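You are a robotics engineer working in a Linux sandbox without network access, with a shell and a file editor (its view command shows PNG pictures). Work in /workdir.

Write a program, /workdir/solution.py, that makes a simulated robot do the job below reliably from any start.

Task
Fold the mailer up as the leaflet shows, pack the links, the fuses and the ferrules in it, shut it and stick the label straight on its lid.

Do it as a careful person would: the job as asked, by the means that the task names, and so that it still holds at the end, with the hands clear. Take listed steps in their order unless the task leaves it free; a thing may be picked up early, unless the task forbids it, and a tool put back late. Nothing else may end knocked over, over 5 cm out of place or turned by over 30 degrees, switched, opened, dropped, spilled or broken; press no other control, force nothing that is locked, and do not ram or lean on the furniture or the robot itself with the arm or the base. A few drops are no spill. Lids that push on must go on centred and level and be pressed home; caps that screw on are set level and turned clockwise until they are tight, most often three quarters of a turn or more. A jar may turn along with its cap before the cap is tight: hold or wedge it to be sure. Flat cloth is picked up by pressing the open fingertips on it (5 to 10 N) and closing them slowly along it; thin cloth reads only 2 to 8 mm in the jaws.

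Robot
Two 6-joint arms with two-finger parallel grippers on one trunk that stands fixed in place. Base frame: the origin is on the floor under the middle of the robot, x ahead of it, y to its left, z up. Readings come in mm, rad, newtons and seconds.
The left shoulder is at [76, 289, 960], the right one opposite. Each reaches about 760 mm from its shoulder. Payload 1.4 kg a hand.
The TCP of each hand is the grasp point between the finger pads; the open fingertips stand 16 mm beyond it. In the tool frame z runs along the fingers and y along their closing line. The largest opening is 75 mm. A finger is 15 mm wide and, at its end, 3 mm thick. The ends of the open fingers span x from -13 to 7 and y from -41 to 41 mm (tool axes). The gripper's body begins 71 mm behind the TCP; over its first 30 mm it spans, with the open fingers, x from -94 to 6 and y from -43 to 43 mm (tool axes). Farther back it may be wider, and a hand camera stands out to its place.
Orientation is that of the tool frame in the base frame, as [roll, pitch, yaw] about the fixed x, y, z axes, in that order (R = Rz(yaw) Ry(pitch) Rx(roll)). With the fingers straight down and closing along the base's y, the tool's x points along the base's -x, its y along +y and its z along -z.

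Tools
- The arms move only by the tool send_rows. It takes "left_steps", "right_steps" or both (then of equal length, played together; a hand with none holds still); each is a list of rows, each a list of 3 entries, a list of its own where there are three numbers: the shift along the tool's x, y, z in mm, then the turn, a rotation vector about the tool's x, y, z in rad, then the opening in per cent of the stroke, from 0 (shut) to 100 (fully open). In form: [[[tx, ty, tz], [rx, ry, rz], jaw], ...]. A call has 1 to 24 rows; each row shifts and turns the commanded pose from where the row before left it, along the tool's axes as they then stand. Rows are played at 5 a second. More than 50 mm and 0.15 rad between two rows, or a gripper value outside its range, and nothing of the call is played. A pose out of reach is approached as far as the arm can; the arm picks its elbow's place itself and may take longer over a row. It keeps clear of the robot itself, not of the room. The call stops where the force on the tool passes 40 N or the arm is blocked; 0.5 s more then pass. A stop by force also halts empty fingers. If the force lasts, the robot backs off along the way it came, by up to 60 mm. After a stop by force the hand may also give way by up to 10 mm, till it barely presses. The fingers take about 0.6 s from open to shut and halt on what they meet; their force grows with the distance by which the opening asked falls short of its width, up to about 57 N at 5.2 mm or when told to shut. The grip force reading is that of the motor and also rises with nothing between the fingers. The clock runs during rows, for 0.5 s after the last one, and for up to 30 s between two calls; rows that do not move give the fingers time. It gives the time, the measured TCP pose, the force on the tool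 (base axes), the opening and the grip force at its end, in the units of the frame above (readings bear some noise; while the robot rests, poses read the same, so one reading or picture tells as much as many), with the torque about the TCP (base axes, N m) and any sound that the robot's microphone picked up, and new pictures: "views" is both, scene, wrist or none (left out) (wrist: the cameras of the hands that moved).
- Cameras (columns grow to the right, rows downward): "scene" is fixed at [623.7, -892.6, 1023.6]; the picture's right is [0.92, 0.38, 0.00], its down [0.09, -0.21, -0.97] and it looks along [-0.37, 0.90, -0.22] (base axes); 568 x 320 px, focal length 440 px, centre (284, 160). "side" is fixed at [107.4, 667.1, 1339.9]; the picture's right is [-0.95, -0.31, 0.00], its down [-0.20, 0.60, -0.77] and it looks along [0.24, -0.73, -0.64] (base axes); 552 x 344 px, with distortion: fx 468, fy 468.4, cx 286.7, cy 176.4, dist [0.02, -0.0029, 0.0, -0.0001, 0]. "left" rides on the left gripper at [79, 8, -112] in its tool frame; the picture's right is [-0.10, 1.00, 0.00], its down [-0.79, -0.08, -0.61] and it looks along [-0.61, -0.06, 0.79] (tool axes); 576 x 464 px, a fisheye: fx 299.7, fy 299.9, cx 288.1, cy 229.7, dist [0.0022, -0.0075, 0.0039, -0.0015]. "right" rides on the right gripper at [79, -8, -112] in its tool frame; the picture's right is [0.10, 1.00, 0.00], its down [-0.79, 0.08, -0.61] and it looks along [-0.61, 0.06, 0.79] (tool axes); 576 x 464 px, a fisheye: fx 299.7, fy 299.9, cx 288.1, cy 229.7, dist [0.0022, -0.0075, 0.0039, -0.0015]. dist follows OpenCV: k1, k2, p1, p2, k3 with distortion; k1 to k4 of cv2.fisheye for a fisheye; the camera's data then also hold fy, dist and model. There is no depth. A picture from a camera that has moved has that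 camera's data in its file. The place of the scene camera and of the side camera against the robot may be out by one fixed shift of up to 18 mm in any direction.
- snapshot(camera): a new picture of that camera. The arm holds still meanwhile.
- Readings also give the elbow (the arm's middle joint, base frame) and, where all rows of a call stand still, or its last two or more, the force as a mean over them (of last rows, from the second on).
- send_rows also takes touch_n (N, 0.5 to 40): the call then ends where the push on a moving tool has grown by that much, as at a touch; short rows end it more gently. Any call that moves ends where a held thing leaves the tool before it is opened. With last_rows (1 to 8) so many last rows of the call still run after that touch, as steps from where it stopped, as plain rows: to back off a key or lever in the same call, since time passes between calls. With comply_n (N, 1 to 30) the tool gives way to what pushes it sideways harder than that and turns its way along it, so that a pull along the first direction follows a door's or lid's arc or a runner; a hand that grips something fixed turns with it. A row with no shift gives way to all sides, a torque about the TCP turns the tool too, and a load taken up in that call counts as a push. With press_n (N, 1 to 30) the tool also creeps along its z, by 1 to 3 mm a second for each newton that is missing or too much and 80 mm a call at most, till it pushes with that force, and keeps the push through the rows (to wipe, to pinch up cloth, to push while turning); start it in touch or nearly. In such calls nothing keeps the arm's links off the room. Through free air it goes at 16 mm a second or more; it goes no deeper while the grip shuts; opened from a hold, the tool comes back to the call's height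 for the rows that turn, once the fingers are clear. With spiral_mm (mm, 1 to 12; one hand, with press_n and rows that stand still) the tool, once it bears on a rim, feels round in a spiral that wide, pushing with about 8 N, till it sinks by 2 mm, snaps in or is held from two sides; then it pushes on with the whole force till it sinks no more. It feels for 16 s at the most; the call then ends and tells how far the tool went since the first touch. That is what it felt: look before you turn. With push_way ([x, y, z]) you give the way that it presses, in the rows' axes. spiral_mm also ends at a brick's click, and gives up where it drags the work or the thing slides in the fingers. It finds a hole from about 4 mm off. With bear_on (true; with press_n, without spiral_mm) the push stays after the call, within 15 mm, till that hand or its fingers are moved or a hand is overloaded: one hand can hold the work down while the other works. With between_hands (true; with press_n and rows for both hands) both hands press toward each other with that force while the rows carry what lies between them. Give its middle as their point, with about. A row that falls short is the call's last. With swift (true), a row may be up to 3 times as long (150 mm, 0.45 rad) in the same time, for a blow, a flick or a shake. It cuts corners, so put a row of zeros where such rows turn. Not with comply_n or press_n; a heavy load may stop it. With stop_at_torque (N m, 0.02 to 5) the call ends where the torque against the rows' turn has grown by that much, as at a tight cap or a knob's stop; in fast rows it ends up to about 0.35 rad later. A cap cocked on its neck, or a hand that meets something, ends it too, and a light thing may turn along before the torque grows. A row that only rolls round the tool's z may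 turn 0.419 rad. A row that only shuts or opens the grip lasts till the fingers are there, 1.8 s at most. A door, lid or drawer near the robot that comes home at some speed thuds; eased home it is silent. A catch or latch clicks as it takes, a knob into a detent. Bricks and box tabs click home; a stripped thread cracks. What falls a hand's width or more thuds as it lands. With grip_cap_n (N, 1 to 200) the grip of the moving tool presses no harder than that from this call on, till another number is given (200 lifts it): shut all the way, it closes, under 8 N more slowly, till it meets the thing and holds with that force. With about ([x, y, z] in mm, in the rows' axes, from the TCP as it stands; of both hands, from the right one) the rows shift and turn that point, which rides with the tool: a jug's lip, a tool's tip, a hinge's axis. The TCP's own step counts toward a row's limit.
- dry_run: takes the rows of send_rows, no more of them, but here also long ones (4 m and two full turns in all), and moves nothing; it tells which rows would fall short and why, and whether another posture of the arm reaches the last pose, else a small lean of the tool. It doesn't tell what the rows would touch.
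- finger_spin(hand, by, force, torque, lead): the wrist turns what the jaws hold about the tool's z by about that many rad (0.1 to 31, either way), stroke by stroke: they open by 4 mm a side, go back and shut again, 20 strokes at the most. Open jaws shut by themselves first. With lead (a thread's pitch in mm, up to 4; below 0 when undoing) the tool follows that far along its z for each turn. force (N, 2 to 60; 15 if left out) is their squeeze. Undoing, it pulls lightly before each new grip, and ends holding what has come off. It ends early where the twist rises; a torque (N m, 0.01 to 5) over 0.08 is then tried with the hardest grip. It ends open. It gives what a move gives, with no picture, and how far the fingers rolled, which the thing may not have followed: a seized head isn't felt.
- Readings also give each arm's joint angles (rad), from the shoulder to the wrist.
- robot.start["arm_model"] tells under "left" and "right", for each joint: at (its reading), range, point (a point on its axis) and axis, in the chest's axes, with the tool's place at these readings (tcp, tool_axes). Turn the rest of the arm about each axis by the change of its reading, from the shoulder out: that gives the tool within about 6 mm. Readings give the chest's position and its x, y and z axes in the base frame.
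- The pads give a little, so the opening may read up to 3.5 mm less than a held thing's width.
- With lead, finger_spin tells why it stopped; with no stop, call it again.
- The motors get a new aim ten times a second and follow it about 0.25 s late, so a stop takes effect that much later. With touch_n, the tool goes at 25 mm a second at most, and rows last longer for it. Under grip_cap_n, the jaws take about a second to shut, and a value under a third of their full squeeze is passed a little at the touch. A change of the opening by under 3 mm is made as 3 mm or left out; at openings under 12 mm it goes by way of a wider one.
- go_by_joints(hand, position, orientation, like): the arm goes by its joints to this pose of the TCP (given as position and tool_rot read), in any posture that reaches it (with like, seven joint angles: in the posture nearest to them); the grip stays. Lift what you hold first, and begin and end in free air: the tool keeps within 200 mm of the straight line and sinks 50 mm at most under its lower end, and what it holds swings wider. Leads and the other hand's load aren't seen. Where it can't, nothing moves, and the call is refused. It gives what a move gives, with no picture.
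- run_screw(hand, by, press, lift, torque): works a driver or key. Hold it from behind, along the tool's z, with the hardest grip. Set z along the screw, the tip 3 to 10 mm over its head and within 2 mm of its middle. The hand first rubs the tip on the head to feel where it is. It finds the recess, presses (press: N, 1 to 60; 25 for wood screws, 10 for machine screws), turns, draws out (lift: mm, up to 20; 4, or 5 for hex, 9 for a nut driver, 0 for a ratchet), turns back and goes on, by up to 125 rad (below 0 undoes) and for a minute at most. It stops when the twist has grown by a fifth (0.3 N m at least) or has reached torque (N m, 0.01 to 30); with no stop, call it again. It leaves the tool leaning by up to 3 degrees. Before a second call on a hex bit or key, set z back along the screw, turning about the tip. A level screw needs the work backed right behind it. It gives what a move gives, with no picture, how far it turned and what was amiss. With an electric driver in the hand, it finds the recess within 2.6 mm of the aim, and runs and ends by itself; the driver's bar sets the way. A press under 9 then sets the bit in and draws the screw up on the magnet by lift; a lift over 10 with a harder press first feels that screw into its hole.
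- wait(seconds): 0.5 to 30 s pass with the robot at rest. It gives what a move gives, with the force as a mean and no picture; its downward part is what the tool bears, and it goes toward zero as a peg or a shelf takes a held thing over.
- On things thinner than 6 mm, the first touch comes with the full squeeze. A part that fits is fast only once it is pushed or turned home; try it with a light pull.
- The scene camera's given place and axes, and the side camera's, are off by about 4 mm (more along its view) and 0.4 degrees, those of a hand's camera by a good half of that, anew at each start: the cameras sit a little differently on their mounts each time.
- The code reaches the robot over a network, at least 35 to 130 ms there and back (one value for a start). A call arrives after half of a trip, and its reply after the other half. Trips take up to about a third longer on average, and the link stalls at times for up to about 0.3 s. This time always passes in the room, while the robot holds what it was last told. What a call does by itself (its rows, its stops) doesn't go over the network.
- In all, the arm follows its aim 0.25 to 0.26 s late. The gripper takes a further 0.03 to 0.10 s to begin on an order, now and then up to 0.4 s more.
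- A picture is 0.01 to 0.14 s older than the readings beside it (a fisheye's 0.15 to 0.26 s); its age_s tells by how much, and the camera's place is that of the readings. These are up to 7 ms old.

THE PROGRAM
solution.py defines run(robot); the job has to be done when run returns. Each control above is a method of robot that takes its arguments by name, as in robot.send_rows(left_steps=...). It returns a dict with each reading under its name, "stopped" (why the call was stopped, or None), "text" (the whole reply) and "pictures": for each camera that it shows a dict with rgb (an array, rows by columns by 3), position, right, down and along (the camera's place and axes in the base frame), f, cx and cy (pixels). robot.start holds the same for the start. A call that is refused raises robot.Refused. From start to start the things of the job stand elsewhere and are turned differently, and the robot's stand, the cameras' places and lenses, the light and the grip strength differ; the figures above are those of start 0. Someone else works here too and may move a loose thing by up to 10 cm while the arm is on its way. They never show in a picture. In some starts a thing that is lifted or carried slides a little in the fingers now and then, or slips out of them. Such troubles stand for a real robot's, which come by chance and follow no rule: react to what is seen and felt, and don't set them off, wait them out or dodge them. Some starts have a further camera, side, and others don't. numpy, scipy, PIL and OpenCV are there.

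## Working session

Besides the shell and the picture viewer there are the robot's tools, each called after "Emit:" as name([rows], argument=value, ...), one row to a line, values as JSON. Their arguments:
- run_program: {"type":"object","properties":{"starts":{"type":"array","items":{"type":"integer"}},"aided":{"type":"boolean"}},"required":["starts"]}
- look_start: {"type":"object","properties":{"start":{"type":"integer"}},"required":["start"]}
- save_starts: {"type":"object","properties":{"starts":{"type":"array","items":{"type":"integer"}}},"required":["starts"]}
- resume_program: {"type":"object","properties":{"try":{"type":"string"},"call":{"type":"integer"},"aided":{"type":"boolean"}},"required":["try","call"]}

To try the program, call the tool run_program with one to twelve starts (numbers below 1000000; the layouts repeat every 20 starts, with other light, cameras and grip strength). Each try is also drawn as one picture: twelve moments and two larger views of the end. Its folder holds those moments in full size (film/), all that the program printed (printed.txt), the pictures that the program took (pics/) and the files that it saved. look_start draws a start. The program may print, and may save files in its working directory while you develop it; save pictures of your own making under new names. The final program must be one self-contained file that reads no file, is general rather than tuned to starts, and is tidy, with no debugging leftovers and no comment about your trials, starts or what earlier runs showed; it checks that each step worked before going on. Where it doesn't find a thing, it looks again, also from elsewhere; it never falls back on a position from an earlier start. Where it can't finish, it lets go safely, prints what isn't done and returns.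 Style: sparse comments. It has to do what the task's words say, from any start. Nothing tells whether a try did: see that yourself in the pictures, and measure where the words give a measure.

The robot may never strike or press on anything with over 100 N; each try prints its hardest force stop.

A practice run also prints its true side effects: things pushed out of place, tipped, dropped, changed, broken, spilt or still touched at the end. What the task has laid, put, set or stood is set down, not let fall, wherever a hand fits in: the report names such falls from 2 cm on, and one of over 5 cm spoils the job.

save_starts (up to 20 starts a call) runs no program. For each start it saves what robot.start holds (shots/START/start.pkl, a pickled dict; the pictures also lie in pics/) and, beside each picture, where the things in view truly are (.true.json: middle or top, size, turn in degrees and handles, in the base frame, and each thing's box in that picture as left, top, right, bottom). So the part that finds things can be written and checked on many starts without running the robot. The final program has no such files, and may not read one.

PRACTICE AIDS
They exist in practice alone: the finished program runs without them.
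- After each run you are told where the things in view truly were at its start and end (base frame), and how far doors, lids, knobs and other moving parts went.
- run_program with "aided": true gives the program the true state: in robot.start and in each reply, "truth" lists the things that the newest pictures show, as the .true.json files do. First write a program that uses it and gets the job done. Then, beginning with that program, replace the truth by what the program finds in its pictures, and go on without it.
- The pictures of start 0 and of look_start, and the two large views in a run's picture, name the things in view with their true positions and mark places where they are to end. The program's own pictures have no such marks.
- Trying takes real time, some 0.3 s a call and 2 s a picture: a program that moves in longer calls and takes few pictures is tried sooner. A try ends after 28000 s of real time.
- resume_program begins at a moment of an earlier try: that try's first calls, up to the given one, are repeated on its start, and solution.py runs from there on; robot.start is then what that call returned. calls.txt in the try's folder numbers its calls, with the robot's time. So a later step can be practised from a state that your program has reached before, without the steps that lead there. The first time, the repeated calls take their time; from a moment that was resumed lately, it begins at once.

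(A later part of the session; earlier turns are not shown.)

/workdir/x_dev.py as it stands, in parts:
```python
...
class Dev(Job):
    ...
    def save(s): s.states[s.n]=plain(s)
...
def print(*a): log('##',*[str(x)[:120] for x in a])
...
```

```bash
cd /workdir && ls runs/156_start153 runs/156_start153/film; for s in 151 158; do echo == $s; cat runs/156_start$s/printed.txt; grep -n -i -E "stopped|left the tool" runs/156_start$s/calls.txt | head; done; head -5 runs/156_start153/calls.txt; grep -c -i click runs/156_start*/calls.txt
```

```text
runs/156_start153:
calls.txt
film
film.png
pics
printed.txt
solution.py

runs/156_start153/film:
00_0s.png
01_36s.png
02_71s.png
03_103s.png
04_139s.png
05_175s.png
06_254s.png
07_316s.png
08_395s.png
09_491s.png
10_686s.png
11_797s.png
== 151
Trying again: stopped in row 11 (right hand): the force on the tool passed its limit at 40 N (the readings are from after the stop); the commanded pose is now the measured one
The mailer is folded, packed, shut and labelled.
== 158
Trying again: stopped in row 8 (right hand): the held thing left the tool; the commanded pose is now the measured one
The mailer is folded, packed, shut and labelled.
1 1.6 s send_rows
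2 2.3 s go_by_joints
3 3.1 s go_by_joints
4 3.1 s snapshot
5 3.2 s snapshot
runs/156_start150/calls.txt:0
runs/156_start151/calls.txt:0
runs/156_start152/calls.txt:0
runs/156_start153/calls.txt:0
runs/156_start154/calls.txt:0
runs/156_start155/calls.txt:0
runs/156_start156/calls.txt:0
runs/156_start157/calls.txt:0
runs/156_start158/calls.txt:0
runs/156_start159/calls.txt:0
```

View /workdir/runs/156_start153/film.png

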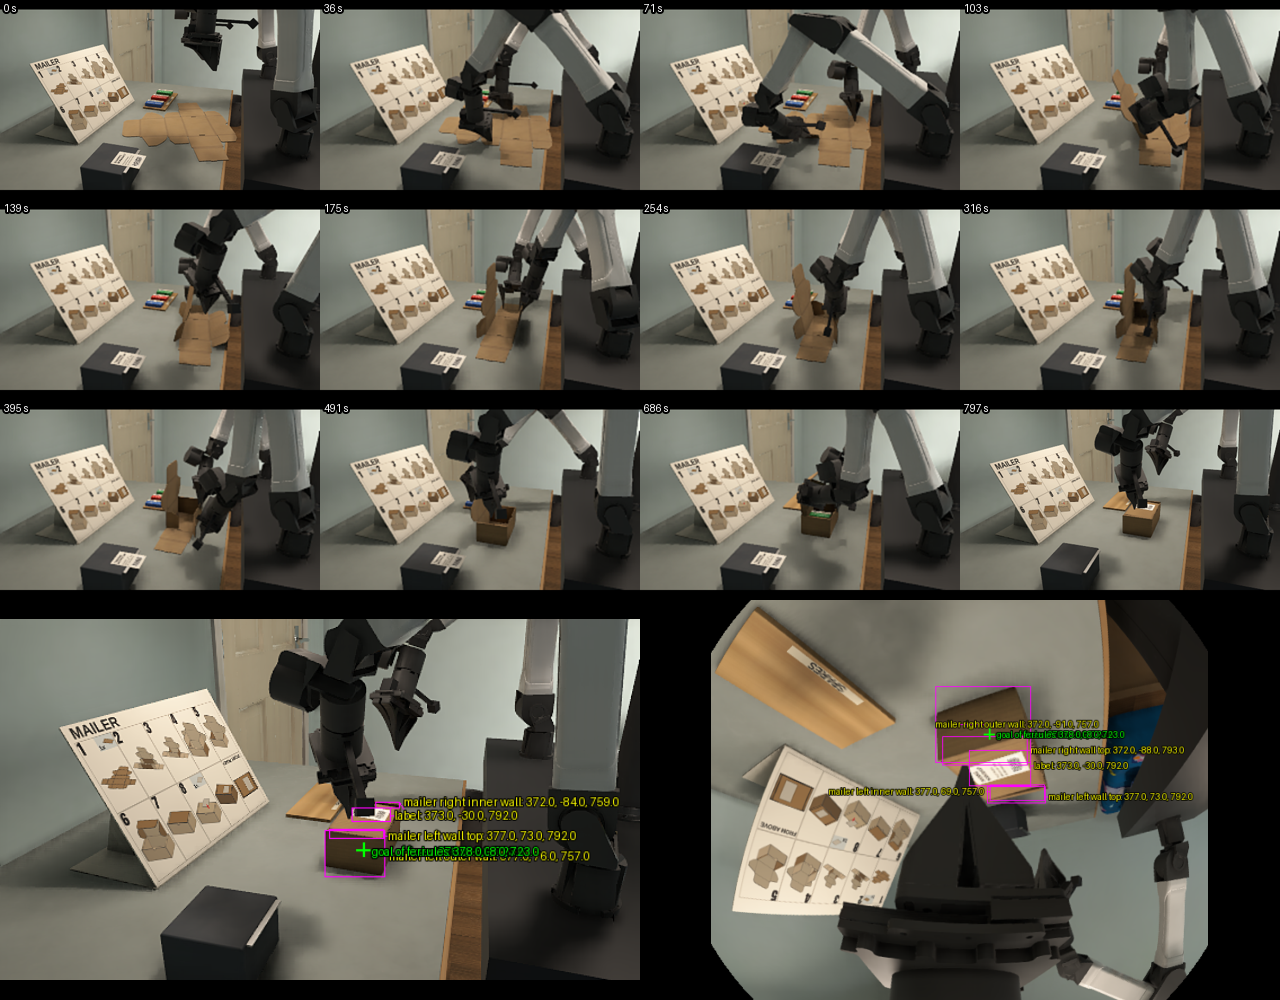

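```bash
cd /workdir && python3 - <<'E'
from PIL import Image, ImageDraw
ims=[]
for s in range(150,160):
    im=Image.open(f'runs/156_start{s}/film.png').convert('RGB')
    w,h=im.size
    import glob
    f=sorted(glob.glob(f'runs/156_start{s}/film/*.png'))[-1]
    a=Image.open(f).convert('RGB'); a.thumbnail((420,300))
    p=sorted(glob.glob(f'runs/156_start{s}/pics/*.png'))
    b=Image.open(p[-1]).convert('RGB'); b.thumbnail((372,300))
    c=Image.new('RGB',(792,300)); c.paste(a,(0,0)); c.paste(b,(420,0)); ImageDraw.Draw(c).text((4,280),f'{s} {p[-1][-16:]}',fill='yellow')
    ims.append(c)
o=Image.new('RGB',(1584,1500))
for i,c in enumerate(ims): o.paste(c,((i%2)*792,(i//2)*300))
o.save('v/end156.png')
E
cat src/g_run.py; cat rec.py
```

```text
# ----------------------------------------------------------------- the job

THINGS = (*COLOURS, 'label')
IN_FRONT = 350
WORK_X = 378


class Job(Rig):
    """The robot together with what it knows of the table."""

    def __init__(self, robot):
        super().__init__(robot)
        self.hands = {name: Hand(self, name) for name in HANDS}
        self.sight = Sight(self.arms.values())
        self.sight.put(on_table(IN_FRONT, 0))
        self.things, self.seen = {}, {}
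        self.label_laid = False

    @property
    def box(self):
        return self.sight.box()

    @property
    def angles(self):
        return dict(zip(CREASES, self.sight.angles))

    def need(self, name, low, high=180):
        angle = self.angles[name]
        if not low <= angle <= high:
            raise Trouble(f'the {name} stands at {angle:.0f} degrees')
        return angle

    def views(self, hands=HANDS):
        return [View(self.arms[hand], self.robot.snapshot(camera=hand)['pictures'][hand], self.arms.values()) for hand in hands]

    def keeping_aims(self, fit, *arguments):
        """A fit changes where the hands are thought to be; they are not to move for that."""
        before = {hand: arm.tip() for hand, arm in self.arms.items()}
        result = fit(*arguments)
        for hand, arm in self.arms.items():
            arm.aim = arm.aim.but(T=arm.tip() @ inv(before[hand]) @ arm.aim.T)
        return result

    def look(self, expected=None, slid=6, strict=True, earlier=()):
        before, self.seen = self.box, dict(zip(HANDS, self.views()))
        if self.keeping_aims(self.sight.follow, [*self.seen.values(), *earlier], expected or {}, slid) < 0.05:
            raise Trouble('lost sight of the mailer')
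        if strict and not lies_at(self, before, 4 * slid):
            raise Trouble('the mailer was moved')

    def survey(self):
        """Finds the flat card, and learns the arms' errors from several views of it."""
        sight, seen, start = self.sight, [], self.sight.state([])
        stands = (((-10, 150, 215), 0, 0, 180), ((10, 125, 125), 35, 0, 180), ((50, 140, 125), 0, 42, 170), ((30, 130, 110), 0, 35, 90))
        room = {name: [hand.way(*stand) for stand in stands] for name, hand in self.hands.items()}
        for k in range(len(stands)):
            self.move({name: [ways[k]] for name, ways in room.items()}, free=True)
            seen += self.views()
            if k == 0:
                sight.shift(seen, 154, 49)
            self.keeping_aims(sight.refine, seen, np.r_[20, 20, 0.1, np.full(len(CREASES), 0.5)])
        if sight.fit(seen) < 0.08:
            self.keeping_aims(sight.restore, [], start)
            raise Trouble('found no mailer')
        sight.settle()
        for name in THINGS:
            found = [(score + unit(view.camera()[:3, 3] - place[:3, 3])[2] / 2, place)
                     for view in seen for place, score in [find_thing(view, name)] if score > CLEAR]
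            self.things[name] = max(found, key=lambda pair: pair[0])[1] if found else self.search(name)

    def spot(self, name, hand, before=None):
        """Where a thing was before, a faint sight of it will do."""
        place, score = find_thing(self.views([hand.name])[0], name, before)
        stayed = name in COLOURS and score > FAINT and before is not None and norm(gap(before, place)[:3]) < 8
        return place if stayed or score > CLEAR else None

    def search(self, name):
        """Looks for a thing from several places above its side of the table."""
        hand = self.hands[LEFT if name == 'label' else RIGHT]
        for x, y in ((370, 300), (450, 260), (400, 400), (310, 220)):
            hand.reach(Way(pose((x, y * SIDE[hand.name], 930), axes((0.1, 0, -1), (-1, 0, 0))), 0))
            place = self.spot(name, hand)
            if place is not None:
                return place
        raise Trouble(f'found no {name}')

    def fetch(self, name, hand, ways):
        """Goes to a thing by stages, and starts over where it is not seen to lie as before."""
        stage = 0
        for _ in range(8):
            before = self.things[name]
            hand.reach(ways(before)[stage])
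            place = self.spot(name, hand, before)
            if place is not None and norm(gap(before, place)[:2]) < (16, 8)[stage]:
                self.things[name] = place
                if stage:
                    return place
                stage = 1
                continue
            hand.reach(ways(before)[0])
            place = self.spot(name, hand, before) if stage else place
            self.things[name], stage = self.search(name) if place is None else place, 0
        raise Trouble(f'could not get to the {name}')

    def recover(self, creases):
        """Frees both hands and finds out, from two heights, how the mailer and the given creases stand."""
        for _ in range(3):
            try:
                for hand in self.hands.values():
                    withdraw(hand)
                self.move({name: [rest(hand, 250)] for name, hand in self.hands.items()}, free=True)
                above = self.views()
                self.move({name: [rest(hand)] for name, hand in self.hands.items()}, free=True)
                return self.look({name: self.angles[name] for name in creases}, 40, False, above)
            except Trouble as trouble:
                print('While backing away:', trouble)

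    def attempt(self, step, creases, *arguments):
        for tries_left in (3, 2, 1, 0):
            try:
                return step(self, *arguments)
            except Trouble as trouble:
                if not tries_left:
                    raise
                print('Trying again:', trouble)
                self.recover(creases)

    def room(self, frame, more=()):
        """How far the flat part of the card, and any more points, would keep from the cartons' board and the feeder."""
        lying = EDGE_AT[EDGE_AT[:, 0] < (54 if self.angles['back wall'] > 15 else 300)]
        P = np.vstack([apply(frame, lying), *more])
        blocks = [(self.things[name], (60, 40)) for name in COLOURS] + [(self.things['label'] @ pose((45, 0, 0)), (60, 60))]
        return min((abs(apply(inv(T), P)[:, :2]) - half).max(1).min() for T, half in blocks)

    def choose_spot(self, x=WORK_X, turn=0, from_label=300):
        """How far left to work, so that card and hands have room on both sides."""
        def merit(y):
            right_hand = apply(on_table(WORK_X, y), [(88, -125, 0), (85, -160, 0), (-5, -275, 0)])
            return min(self.room(on_table(x, y, turn), right_hand) - 10, self.things['label'][1, 3] - y - from_label, 0) - 0.05 * abs(y)
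        return max(range(-80, 61, 4), key=merit)

    def detour(self, goal):
        """A place to slide the card by way of, where the straight way would brush something."""
        def merit(shift):
            via = pose(shift) @ middle
            passed = [blend(end, via, s) for end in (self.box, goal) for s in (0.2, 0.4, 0.6, 0.8, 1)]
            return min(*map(self.room, passed), 10) - 0.12 * norm(shift)
        middle = blend(self.box, goal, 0.5)
        shift = max(grid((-32, 33, 16), (-32, 33, 16)), key=merit)
        return pose(shift) @ middle if shift.any() else None


def on_table(x, y, turn=0):
    return flat(x, y, TABLE + HALF_CARD, math.radians(turn))


def set_up_back(job):
    left = job.hands[LEFT]
    if job.angles['back wall'] < STANDS:
        x = np.clip(job.box[0, 3], 308, 365)
        drag(job, on_table(x, job.choose_spot(x, 8, 332), 8))
        if job.angles['back wall'] < 15 or job.angles['front wall'] < 12:
            crease_walls(left)
        raise_back_wall(left)


def set_up_front(job):
    if job.angles['front wall'] < STANDS - 2:
        drag(job, on_table(WORK_X, job.choose_spot()))
        raise_front_wall(job.hands[LEFT])


def packing_spot(job, name):
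    return on_table(385, np.clip(job.things[name][1, 3] + WING_ROOM, 0, 130))


def close_side(job, side):
    hand, y = job.hands[side], job.choose_spot()
    grip_front_wall(hand.other)
    if job.angles[side + ' wall top'] < 80:
        y = y if side == RIGHT else min(y, job.things['label'][1, 3] - 400)
        slide(hand.other, on_table(WORK_X, y, y / 16 * (y * SIDE[side] < 0)))
        fold_side(hand, side == RIGHT)
    if side == LEFT:
        slide(hand.other, packing_spot(job, next(iter(COLOURS))))
    free_front_wall(hand.other)


def bring(job, spot):
    right = job.hands[RIGHT]
    if not lies_at(job, spot, 20):
        right.reach(rest(right))
        grip_front_wall(right)
        slide(right, spot)
        free_front_wall(right)


def put_in(job, name):
    """The tuck flap will need room between the carton and the front wall."""
    right = job.hands[RIGHT]
    if place_inside(right, name) is None:
        too_near = right.place(Way(job.things[name], 0))[1] < WING_ROOM - 15
        if too_near or not lies_at(job, on_table(385, np.clip(job.box[1, 3], 0, 130)), 25):
            right.reach(round_wing(right)[0])
            bring(job, packing_spot(job, name))
        pack(right, name)
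    for _ in range(3):
        u = place_inside(right, name)
        if u is None:
            raise Trouble(f'the {name} are not in the box')
        if u > -2:
            break
        move_back(right, name)


def lid_spot(job):
    return on_table(385, min(0, job.things['label'][1, 3] - 300))


def set_tuck(job):
    left, right = job.hands.values()
    if job.angles['tuck flap'] < 40:
        right.reach(round_wing(right)[0], rest(right))
        bring(job, lid_spot(job))
        grip_lid(left)
        fold_tuck(right)
        right.reach(rest(right))
        free_lid(left)


def set_wing(job, side):
    hand = job.hands[side]
    if job.angles[side + ' lid wing'] < 83:
        bring(job, lid_spot(job))
        grip_front_wall(hand.other)
        fold_wing(hand)
        hand.reach(rest(hand))
        free_front_wall(hand.other)


def shut(job):
    if job.angles['lid'] < 84:
        shut_lid(job.hands[RIGHT])
    job.need('lid', 84)
    job.need('tuck flap', 80)
    job.sight.assume({'lid': 91, 'tuck flap': 88}, True)


def stick_label(job):
    left, right = job.hands.values()
    right.reach(rest(right))
    if not job.label_laid:
        if not left.keeps:
            peel_label(left)
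        turned = label_in_hand(left)
        if turned is None:
            left.keeps = False
            raise Trouble('the label is not in the fingers')
        lay_label(left, turned)
    press_label(right)
    askew = label_on_lid(right)
    right.reach(rest(right))
    if askew is None:
        job.label_laid = False
        raise Trouble('the label is not on the lid')
    if abs(askew) > 0.16:
        print(f'The label lies {math.degrees(abs(askew)):.0f} degrees askew.')


STEPS = (
    ('finding the things', Job.survey, ()),
    ('raising the back wall', set_up_back, ('back wall', 'front wall', 'left back ear', 'right back ear')),
    ('raising the front wall', set_up_front, ('front wall', 'left front ear', 'right front ear')),
    ('closing the right side', close_side, ('back wall', 'right front ear', 'right back ear', 'right outer wall', 'right inner wall'), RIGHT),
    ('closing the left side', close_side, ('left front ear', 'left back ear', 'left outer wall', 'left inner wall'), LEFT),
    *((f'packing the {name}', put_in, (), name) for name in COLOURS),
    ('folding the tuck flap', set_tuck, ('tuck flap',)),
    *((f'folding the {side} wing', set_wing, (side + ' lid wing',), side) for side in (RIGHT, LEFT)),
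    ('shutting the lid', shut, ('lid', 'tuck flap')),
    ('sticking the label on', stick_label, ()))


def run(robot):
    job, to_do = Job(robot), list(STEPS)
    try:
        while to_do:
            job.attempt(*to_do[0][1:])
            to_do.pop(0)
        print('The mailer is folded, packed, shut and labelled.')
    except (Trouble, robot.Refused, ValueError) as trouble:
        print(f'Gave up: {trouble}. Not done:', ', '.join(step[0] for step in to_do))
        for hand in job.hands.values():
            hand.keeps = False
            with suppress(Trouble, robot.Refused):
                withdraw(hand)
# rec.py run: picture numbers with the robot's time
import sys,glob,os
d=sys.argv[1]
S=[l.split() for l in open(d+'/calls.txt') if 'snapshot' in l]
P=sorted((int(os.path.basename(f).split('_')[0]),os.path.basename(f)[:-4]) for f in glob.glob(d+'/pics/*.png') if not os.path.basename(f).startswith('000'))
lo,hi=float(sys.argv[2]),float(sys.argv[3])
print(' '.join(f'{p[1][:-4].rstrip("_")}{p[1].split("_")[1][0]}@{s[0]}/{float(s[1]):.0f}' for p,s in zip(P,S) if lo<=float(s[1])<=hi))
```

View /workdir/v/end156.png

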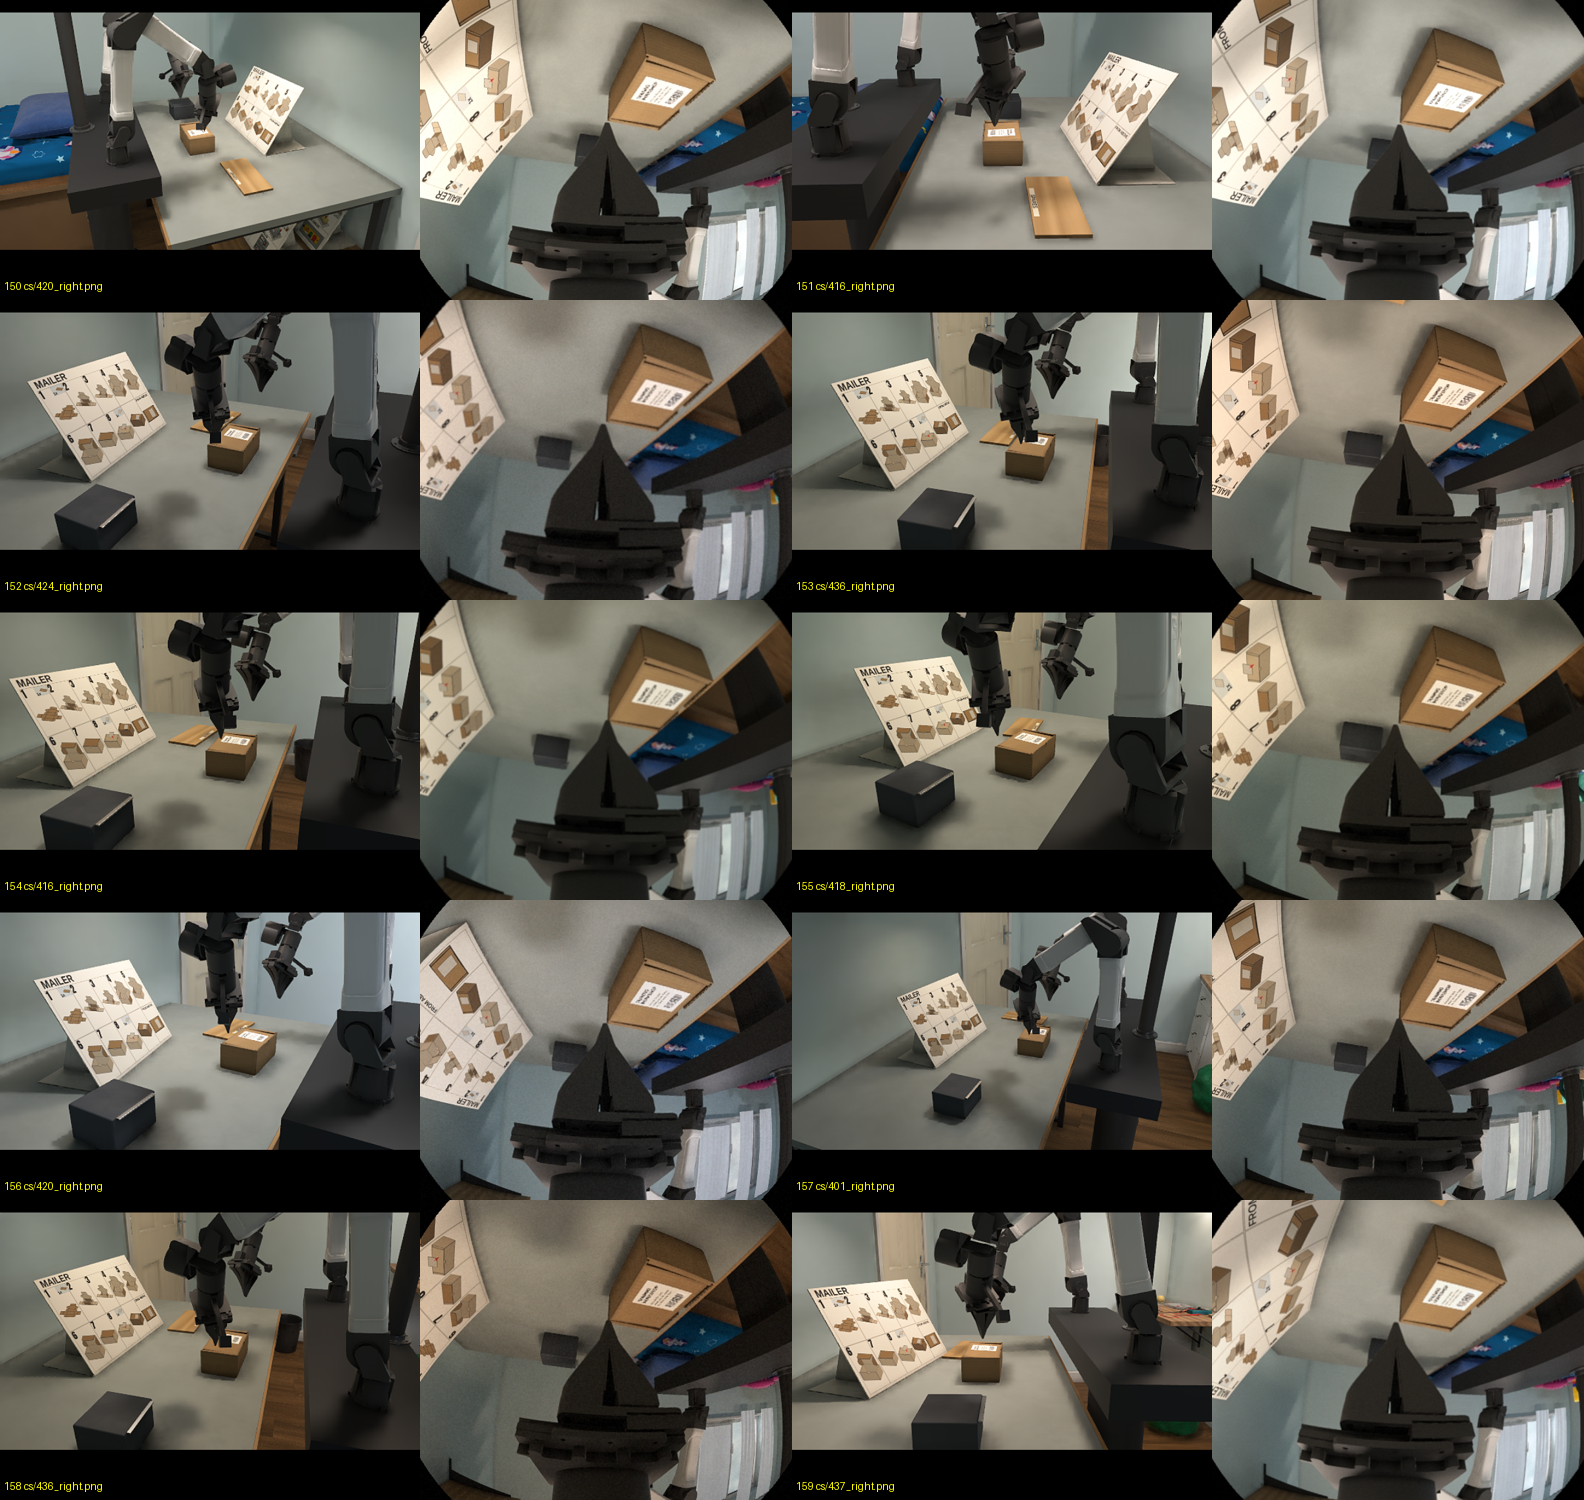

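```bash
cd /workdir && python3 - <<'E'
for s in (150,151,158):
    L=[l.split() for l in open(f'runs/156_start{s}/calls.txt')]
    code={'send_rows':'r','go_by_joints':'j','snapshot':'S','wait':'w','dry_run':'d'}
    out='';last=-1
    for l in L:
        t=float(l[1])
        if int(t//50)!=last: last=int(t//50); out+=f' [{l[0]}:{t:.0f}]'
        out+=code.get(l[3],'?')
    print(s,out)
E
grep -n -E "#|open\(|import |run [0-9]|start [0-9]|debug" solution.py | head -60; python3 -m pyflakes solution.py 2>&1 | head
```

```text
150  [1:4]rjjSSrSSrSSrSSrSSrrSSrSSrSSrSSrrSS [35:51]rrrrrrSSrrSSrrrrrwrrrSSrSS [61:102]rrwrrSSrrrrwrr [75:150]rrSSrSSrrSSrSSrSSrSSrrrrrw [101:201]rrrrSSrSSrrrrrrrwrSSr [122:255]rrwrSSrrwrSSrrrSSr [140:301]rrrrrrSSrrrSSrrrrrrrjrSS [164:352]rrjrSSrrrSSrrrrrwrSS [184:400]rrrwrSSrrrrrrrSSrrrSSr [206:454]rrrrrrrrjrSSrSSrrrjrSSrrS [231:500]rSrrrSSrrrrrSSrSSrrSrSrrrrSSrrrrrSSrSS [269:552]rrSrSrrrrSSrrrrrSSrrSSrrrrrrrSS [300:601]rrrrSSrrrrrwrSSrrrrSSr [322:651]rrrrwrSSrrrrSSrrr [339:716]wrSSrrSrSrrrrrrrrrSSr [360:750]rrrrrrrrrrrrSSr
151  [1:2]rjjSSrSSrSSrSSrSSrrSSrSSrSSrrSSrr [34:51]rrrrSSrrSSrrrrrwrrrSSrSSr [59:103]rwrrSSrrrrwrrrrSS [76:154]rSSrrSSrSSrSSrrrrrwr [96:201]rrrSSrSSrrrrrrrwrSSr [116:252]rwrSSrrrSSrrrSSrrrrrr [137:300]rSSrrrSSrrrrrrrrSSrrrSS [160:354]rrrSSrrrrrwrSSrr [176:405]wrSSrrrrrrrSSrrrSSrrrr [198:452]rrrjrSSrSSrrrjrSSrrSrSrrrrSSrr [228:501]rrrSSrSSrrSrSrrrrSSrrrrrSSrSSrrSrSrr [264:552]rrSSrrrrrSSrrSSrrrrrrrSSrrrrSS [294:601]rrrrrwrSSrrrrSSrrrr [313:650]rwrSSrrrrSSrrrrrjrrjrSSrSS [339:701]rrSrSrrrrrrrrrSSrrrrrrrr [363:751]rrrrrSSr
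158  [1:4]rjjSSrSSrSSrSSrSSrrSSrSSrSSrrSSrr [34:51]rrrrSSrrSSrrrrrwrrrSSrSSr [59:102]rwrrSSrrrrwrrrrSS [76:153]rSSrrSSrSSrSSrrrrrwrr [97:202]rrSSrSSrrrrrrrwrSSrr [117:258]wrSSrrrSSrrrSSrrrrrrrSS [140:302]rrrSSrrrrrrrrrjrSSrrj [161:352]rSSrrrSSrrrrrwrSSrr [180:407]wrSSrrrrrrrSSrrrSSrrrr [202:454]rrrjrSSrSSrrrjrSSrrSrSrrrrSS [230:501]rrrrrSSrSSrrSrSrrrrrjrrjrSSrSSrSSrrSrS [268:552]rrrrSSrrrrrSSrSSrrSrSrrrrSSrrrrrSS [302:603]rrSSrrrrrrrSSrrrrSSrrrr [325:650]rwrSSrrrrSSrrrrrw [342:700]rSSrrrrSSrrrwrSSr [359:752]rSrSrrrrrrrrrSSrrrrrrrrr [383:802]rrrrSSr
1:import math
2:import re
3:from contextlib import suppress
4:from typing import NamedTuple
6:import cv2
7:import numpy as np
8:from numpy.linalg import norm
9:from scipy.linalg import block_diag
10:from scipy.ndimage import map_coordinates
11:from scipy.spatial.transform import Rotation
19:# ---------------------------------------------------------------- geometry
98:# -------------------------------------------------------------- kinematics
149:# ------------------------------------------------------------------ motion
334:# -------------------------------------------------------------- the mailer
335:# Its frame lies in the middle of the bottom: u toward the lid, v to the left. Lengths are mm, angles degrees.
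459:# ------------------------------------------------------------------ seeing
953:# ----------------------------------------------------------------- holding
1059:# ------------------------------------------------------ front and back wall
1190:# ---------------------------------------------------------------- the sides
1192:# Per ear angle: the hand's lean, the way it leans (0 outward, 90 to the front) and its camera's way.
1372:# ----------------------------------------------------------------- packing
1447:# ---------------------------------------------------------------- shutting
1559:# --------------------------------------------------------------- the label
1647:# ----------------------------------------------------------------- the job
python3.13: No module named pyflakes
```

```bash
cd /workdir && python3 rec.py runs/156_start151 670 705; python3 rec.py runs/156_start158 512 556; sed -n 320,340p runs/156_start151/calls.txt | tr '\n' ';'; echo; sed -n 240,268p runs/156_start158/calls.txt | tr '\n' ';'; echo; sed -n 1372,1560p solution.py
```

```text
367l@322/674 368_rr@323/674 379l@334/698 380_rr@335/698 382l@337/699 383_rr@338/699 387l@341/704
282_rr@242/514 284_rr@244/515 295l@255/536 296_rr@256/536 298l@258/538 299_rr@259/538 302l@261/541 303_rr@262/541 306_rr@265/547 308_rr@267/549
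320 671.1 s send_rows;321 674.4 s send_rows;322 674.4 s snapshot;323 674.5 s snapshot;324 680.0 s send_rows;325 682.3 s send_rows;326 685.1 s send_rows;327 686.7 s send_rows;328 688.3 s send_rows;329 689.1 s go_by_joints;330 690.5 s send_rows;331 695.1 s send_rows;332 695.9 s go_by_joints;333 697.5 s send_rows;334 697.5 s snapshot;335 697.6 s snapshot;336 699.2 s send_rows;337 699.3 s snapshot;338 699.4 s snapshot;339 701.1 s send_rows;340 703.7 s send_rows;
240 512.1 s send_rows;241 513.5 s send_rows;242 513.6 s snapshot;243 515.0 s send_rows;244 515.0 s snapshot;245 518.1 s send_rows;246 520.9 s send_rows;247 523.6 s send_rows;248 525.4 s send_rows;249 527.2 s send_rows;250 528.0 s go_by_joints;251 529.6 s send_rows;252 533.4 s send_rows;253 534.2 s go_by_joints;254 535.8 s send_rows;255 535.8 s snapshot;256 535.9 s snapshot;257 537.5 s send_rows;258 537.6 s snapshot;259 537.7 s snapshot;260 540.7 s send_rows;261 540.8 s snapshot;262 540.9 s snapshot;263 545.7 s send_rows;264 547.1 s send_rows;265 547.2 s snapshot;266 548.5 s send_rows;267 548.6 s snapshot;268 551.5 s send_rows;
# ----------------------------------------------------------------- packing

WING_ROOM = 200


def over_box(hand, jaw=60, step=25):
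    return hand.way((2, 0, 92), 33, 0, 180, jaw, step=step)


def round_wing(hand, jaw=60):
    return [hand.way((-15, v, 98), 33, 0, 180, jaw) for v in (120, 225)]


def level(name):
    return HALF_CARD + CARTON[2] * list(COLOURS).index(name)


def in_box(hand, name, u, up=1, jaw=0, step=4):
    return hand.way((u, 0, level(name) + 3.5 + up), 33, 0, 180, jaw, step=step)


def set_down(hand, name, u):
    hand.move(in_box(hand, name, u), carrying=True)
    hand.set_jaws(60, 4)
    hand.reach(over_box(hand, step=12))


def pack(hand, name):
    """Takes a carton by its long sides and stacks it in the box."""
    job = hand.job
    grip = inv(job.box @ pose((1, 0, level(name) + CARTON[2] / 2))) @ in_box(hand, name, 8, 0).T

    def around(carton):
        ways = [Way(screw(carton[:3, 3], (0, -1, 0), tilt) @ carton @ flat(0, 0, 0, turn) @ grip, 66)
                for tilt in (0, 0.08, 0.16, 0.24) for turn in (0, math.pi)]
        way = max(ways, key=lambda way: min(hand.arm.joints(way.moved(UP * 85))[1], 0.08))
        if hand.place(way)[1] < WING_ROOM - 25:
            raise Trouble(f'the {name} lie too near the box')
        return way

    def beside(way):
        u, v, _ = hand.place(way)
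        return hand.way((min(u, 150), max(v, 225), 98), 33, 0, 180, way.jaw)
    hand.reach(*round_wing(hand), beside(around(job.things[name])))
    pick = around(job.fetch(name, hand, lambda carton: [around(carton).moved(UP * up, 25) for up in (80, 24)]))
    hand.move(pick.but(step=6), pick.but(jaw=52))
    hand.set_jaws(0, 8, grip_cap_n=7.5)
    if not 40 < hand.arm.width < 50:
        raise Trouble(f'the {name} are not between the fingers')
    above = hand.aim.moved(UP * 85, 12)
    hand.reach(above, beside(above), *round_wing(hand, 0)[::-1], over_box(hand, 0), carrying=True)
    job.look(strict=False)
    hand.reach(over_box(hand, 0), in_box(hand, name, 8, 14, step=10), carrying=True)
    set_down(hand, name, 8)


def place_inside(hand, name):
    """Looks into the box for a carton's colour: gives the u of its middle, or None where it is not there."""
    hand.approach(over_box(hand))
    view = hand.job.seen[hand.name]
    top = grid((-44, 66, 1), (-66, 67, 2), level(name) + CARTON[2])
    us, counts = np.unique(top[tone_at(view, colour_tone(view, name), apply(hand.job.box, top)) > 0.6, 0], return_counts=True)
    if 2 * counts.sum() < 0.15 * CARTON[0] * PRINTED:
        return None
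    return us[counts > min(PRINTED / 4, counts.max() / 2)].max() - CARTON[0] / 2


def move_back(hand, name):
    hand.reach(in_box(hand, name, 3, 14, 60, 10))
    hand.move(in_box(hand, name, 3, jaw=60), in_box(hand, name, 3, jaw=52))
    hand.set_jaws(0, 8, grip_cap_n=7.5)
    hand.move(in_box(hand, name, 9, 3), carrying=True)
    set_down(hand, name, 14)


# ---------------------------------------------------------------- shutting

LID_HINGE = np.array([51.5, 0, 70.9])
WING = ((0, 30, 60, 90, 120, 158), (52, 55, 58, 62, 65, 68), (-1, 4, 14, 27, 42, 52), (180,) * 6)


def on_lid(lid, r, n=HALF_CARD):
    return LID_HINGE + r * forth(lid) - n * forth(lid + 90)


def on_tuck(lid, tuck, r, n=HALF_CARD):
    return on_lid(lid, 100, 0) + r * forth(lid + tuck) - n * forth(lid + tuck + 90)


def grip_lid(hand):
    def at(jaw, **changes):
        return hand.way(on_lid(hand.job.angles['lid'], 42, 0) + (0, 60, 0), 0, 70, 90, jaw, **changes)
    hand.approach(hand.way((10, 200, 180), 5, 55, 100, 44), at(44).drawn_back(95))
    hand.move(at(44, step=12), at(0), at(0), at(0), grip_cap_n=200)
    if hand.arm.width > 6:
        raise Trouble('the lid is not between the fingers')
    hand.move(at(0, force=(-1.5, 0, -5)))


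def free_lid(hand):
    way = hand.aim.but(load=NO_LOAD)
    hand.move(way, way.but(jaw=40), way.but(jaw=44))
    hand.reach(hand.aim.drawn_back(95), hand.way((-10, 200, 170), 5, 50, 100))


def fold_tuck(hand, top=108):
    """The hand on the lid pushes back as hard as this one pushes on the flap."""
    job, holder = hand.job, hand.other
    held = holder.aim

    def at(k, n=5, push=0):
        p = on_tuck(0, k, np.interp(k, (0, 50), (55, 50)), n) + (0, 12, 0)
        return hand.way(p, np.interp(k, (20, 146), (-5, 22)), 42, 90, force=forth(k + 90) * push, step=10)
    start = job.angles['tuck flap']
    first = at(start, 18)
    hand.reach(hand.way((0, 170, 250), 0, 40, 100), hand.shifted(first, (0, 50, 40)))
    hand.move(first.but(step=12), at(start, 5, 2))
    arc = [at(k, 4, 4.5) for k in np.linspace(start, top, 20)]
    job.move({hand.name: arc, holder.name: [held.pushing(-way.load[:3] * (1, 1, 0)) for way in arc]})
    job.move({hand.name: [at(top), at(80), at(45)], holder.name: [held]})
    hand.reach(hand.shifted(at(45), (0, 60, 25)))
    job.look({'tuck flap': 57})
    job.need('tuck flap', 40, 80)


def fold_wing(hand):
    job, name = hand.job, hand.name + ' lid wing'

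    def at(e, r=38, push=0, gap=5):
        return behind_flap(hand, (51.5, 72), 1, e, r, 108, WING, push, gap)
    for force in (3.8, 5.3, 6.8):
        start = max(job.angles[name] - 15, -5)
        first = at(start, 40, gap=20)
        if start < 45:
            hand.reach(hand.shifted(first, (0, 45, 70), 25))
        hand.reach(hand.shifted(first, (0, 35, 25)))
        hand.move(first, *[at(e, push=np.interp(e, (90, 150), (2.4, force))) for e in np.linspace(start, 158, 9)])
        job.wait(8)
        hand.reach(at(135), at(105), at(75), hand.shifted(at(75), (0, 70, 25)))
        job.look({name: 92})
        if job.angles[name] > 86:
            break
    job.need(name, 83, 104)


def between(hand, far, near, force):
    line = far - near
    return hand.way((far + near) / 2 + (0, 10, 3), atand(line[2] / line[0]), 35, 90, norm(line), force=force, step=7)


def steer_lid(hand):
    """One fingertip on the tuck flap and one on the lid steer the flap in behind the front wall."""
    job = hand.job
    slack = job.angles['tuck flap']

    def flap_push(lid, tuck):
        return forth(lid + tuck + 90) * 4.5 * min(1, (tuck - slack) / 60)

    def lead(lid, tuck, jaw, n=HALF_CARD):
        near = on_tuck(lid, tuck, 42, n)
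        return between(hand, near - jaw * forth(85), near, flap_push(lid, tuck))

    def pinch(lid, tuck, r):
        lid_push = forth(lid + 90) * np.interp(lid, (15, 50), (1.3, 3.3))
        return between(hand, on_lid(lid, r), on_tuck(lid, tuck, 42), flap_push(lid, tuck) + lid_push)
    hand.approach(*[hand.shifted(lead(job.angles['lid'], slack, 60, 12), shift) for shift in ((-10, 80, 25), (0, 0, 15))])
    start = job.angles['lid']
    first = lead(start, slack, 60, 12)
    hand.move(first, lead(start + 2, 78, 60), lead(start + 6, 92, 54), pinch(15, 95, 80), pinch(24, 96, 76), pinch(33, 98, 72),
              pinch(38, 106, 69), pinch(41, 118, 67), pinch(44, 130, 66), pinch(52, 130, 66), pinch(63, 126, 66))


def shut_lid(hand):
    job = hand.job

    def press(lid, jaw, back, down):
        return between(hand, on_lid(lid, 68), on_lid(lid, 68) + jaw * forth(90 + back), (0, 0, -down))
    if job.angles['lid'] < 45:
        steer_lid(hand)
    else:
        hand.approach(*[hand.shifted(press(job.angles['lid'], 52, 22, 0), (0, v, 45)) for v in (110, 0)])
    hand.move(press(66, 52, 22, 4), press(76, 62, 8, 5), press(88, 62, 0, 8), press(91, 62, 0, 14))
    job.wait(20)
    hand.reach(press(88, 62, 0, 0), hand.shifted(press(88, 62, 0, 0), (0, 0, 70)))
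    job.look({'lid': 91, 'tuck flap': 92})


# --------------------------------------------------------------- the label
```

```bash
cd /workdir && python3 - <<'E'
from PIL import Image, ImageDraw
F=[('151','380_right'),('151','383_right'),('151','416_right'),('158','284_right'),('158','299_right'),('158','306_right')]
o=Image.new('RGB',(576*3,464*2))
for i,(s,n) in enumerate(F):
    a=Image.open(f'runs/156_start{s}/pics/{n}.png').convert('RGB')
    if n=='416_right': a=a.crop((270,30,480,200)).resize((576,464),Image.LANCZOS)
    ImageDraw.Draw(a).text((6,6),f'{s} {n}',fill='yellow'); o.paste(a,((i%3)*576,(i//3)*464))
o.save('v/a.png')
E
```

```text
(no output)
```

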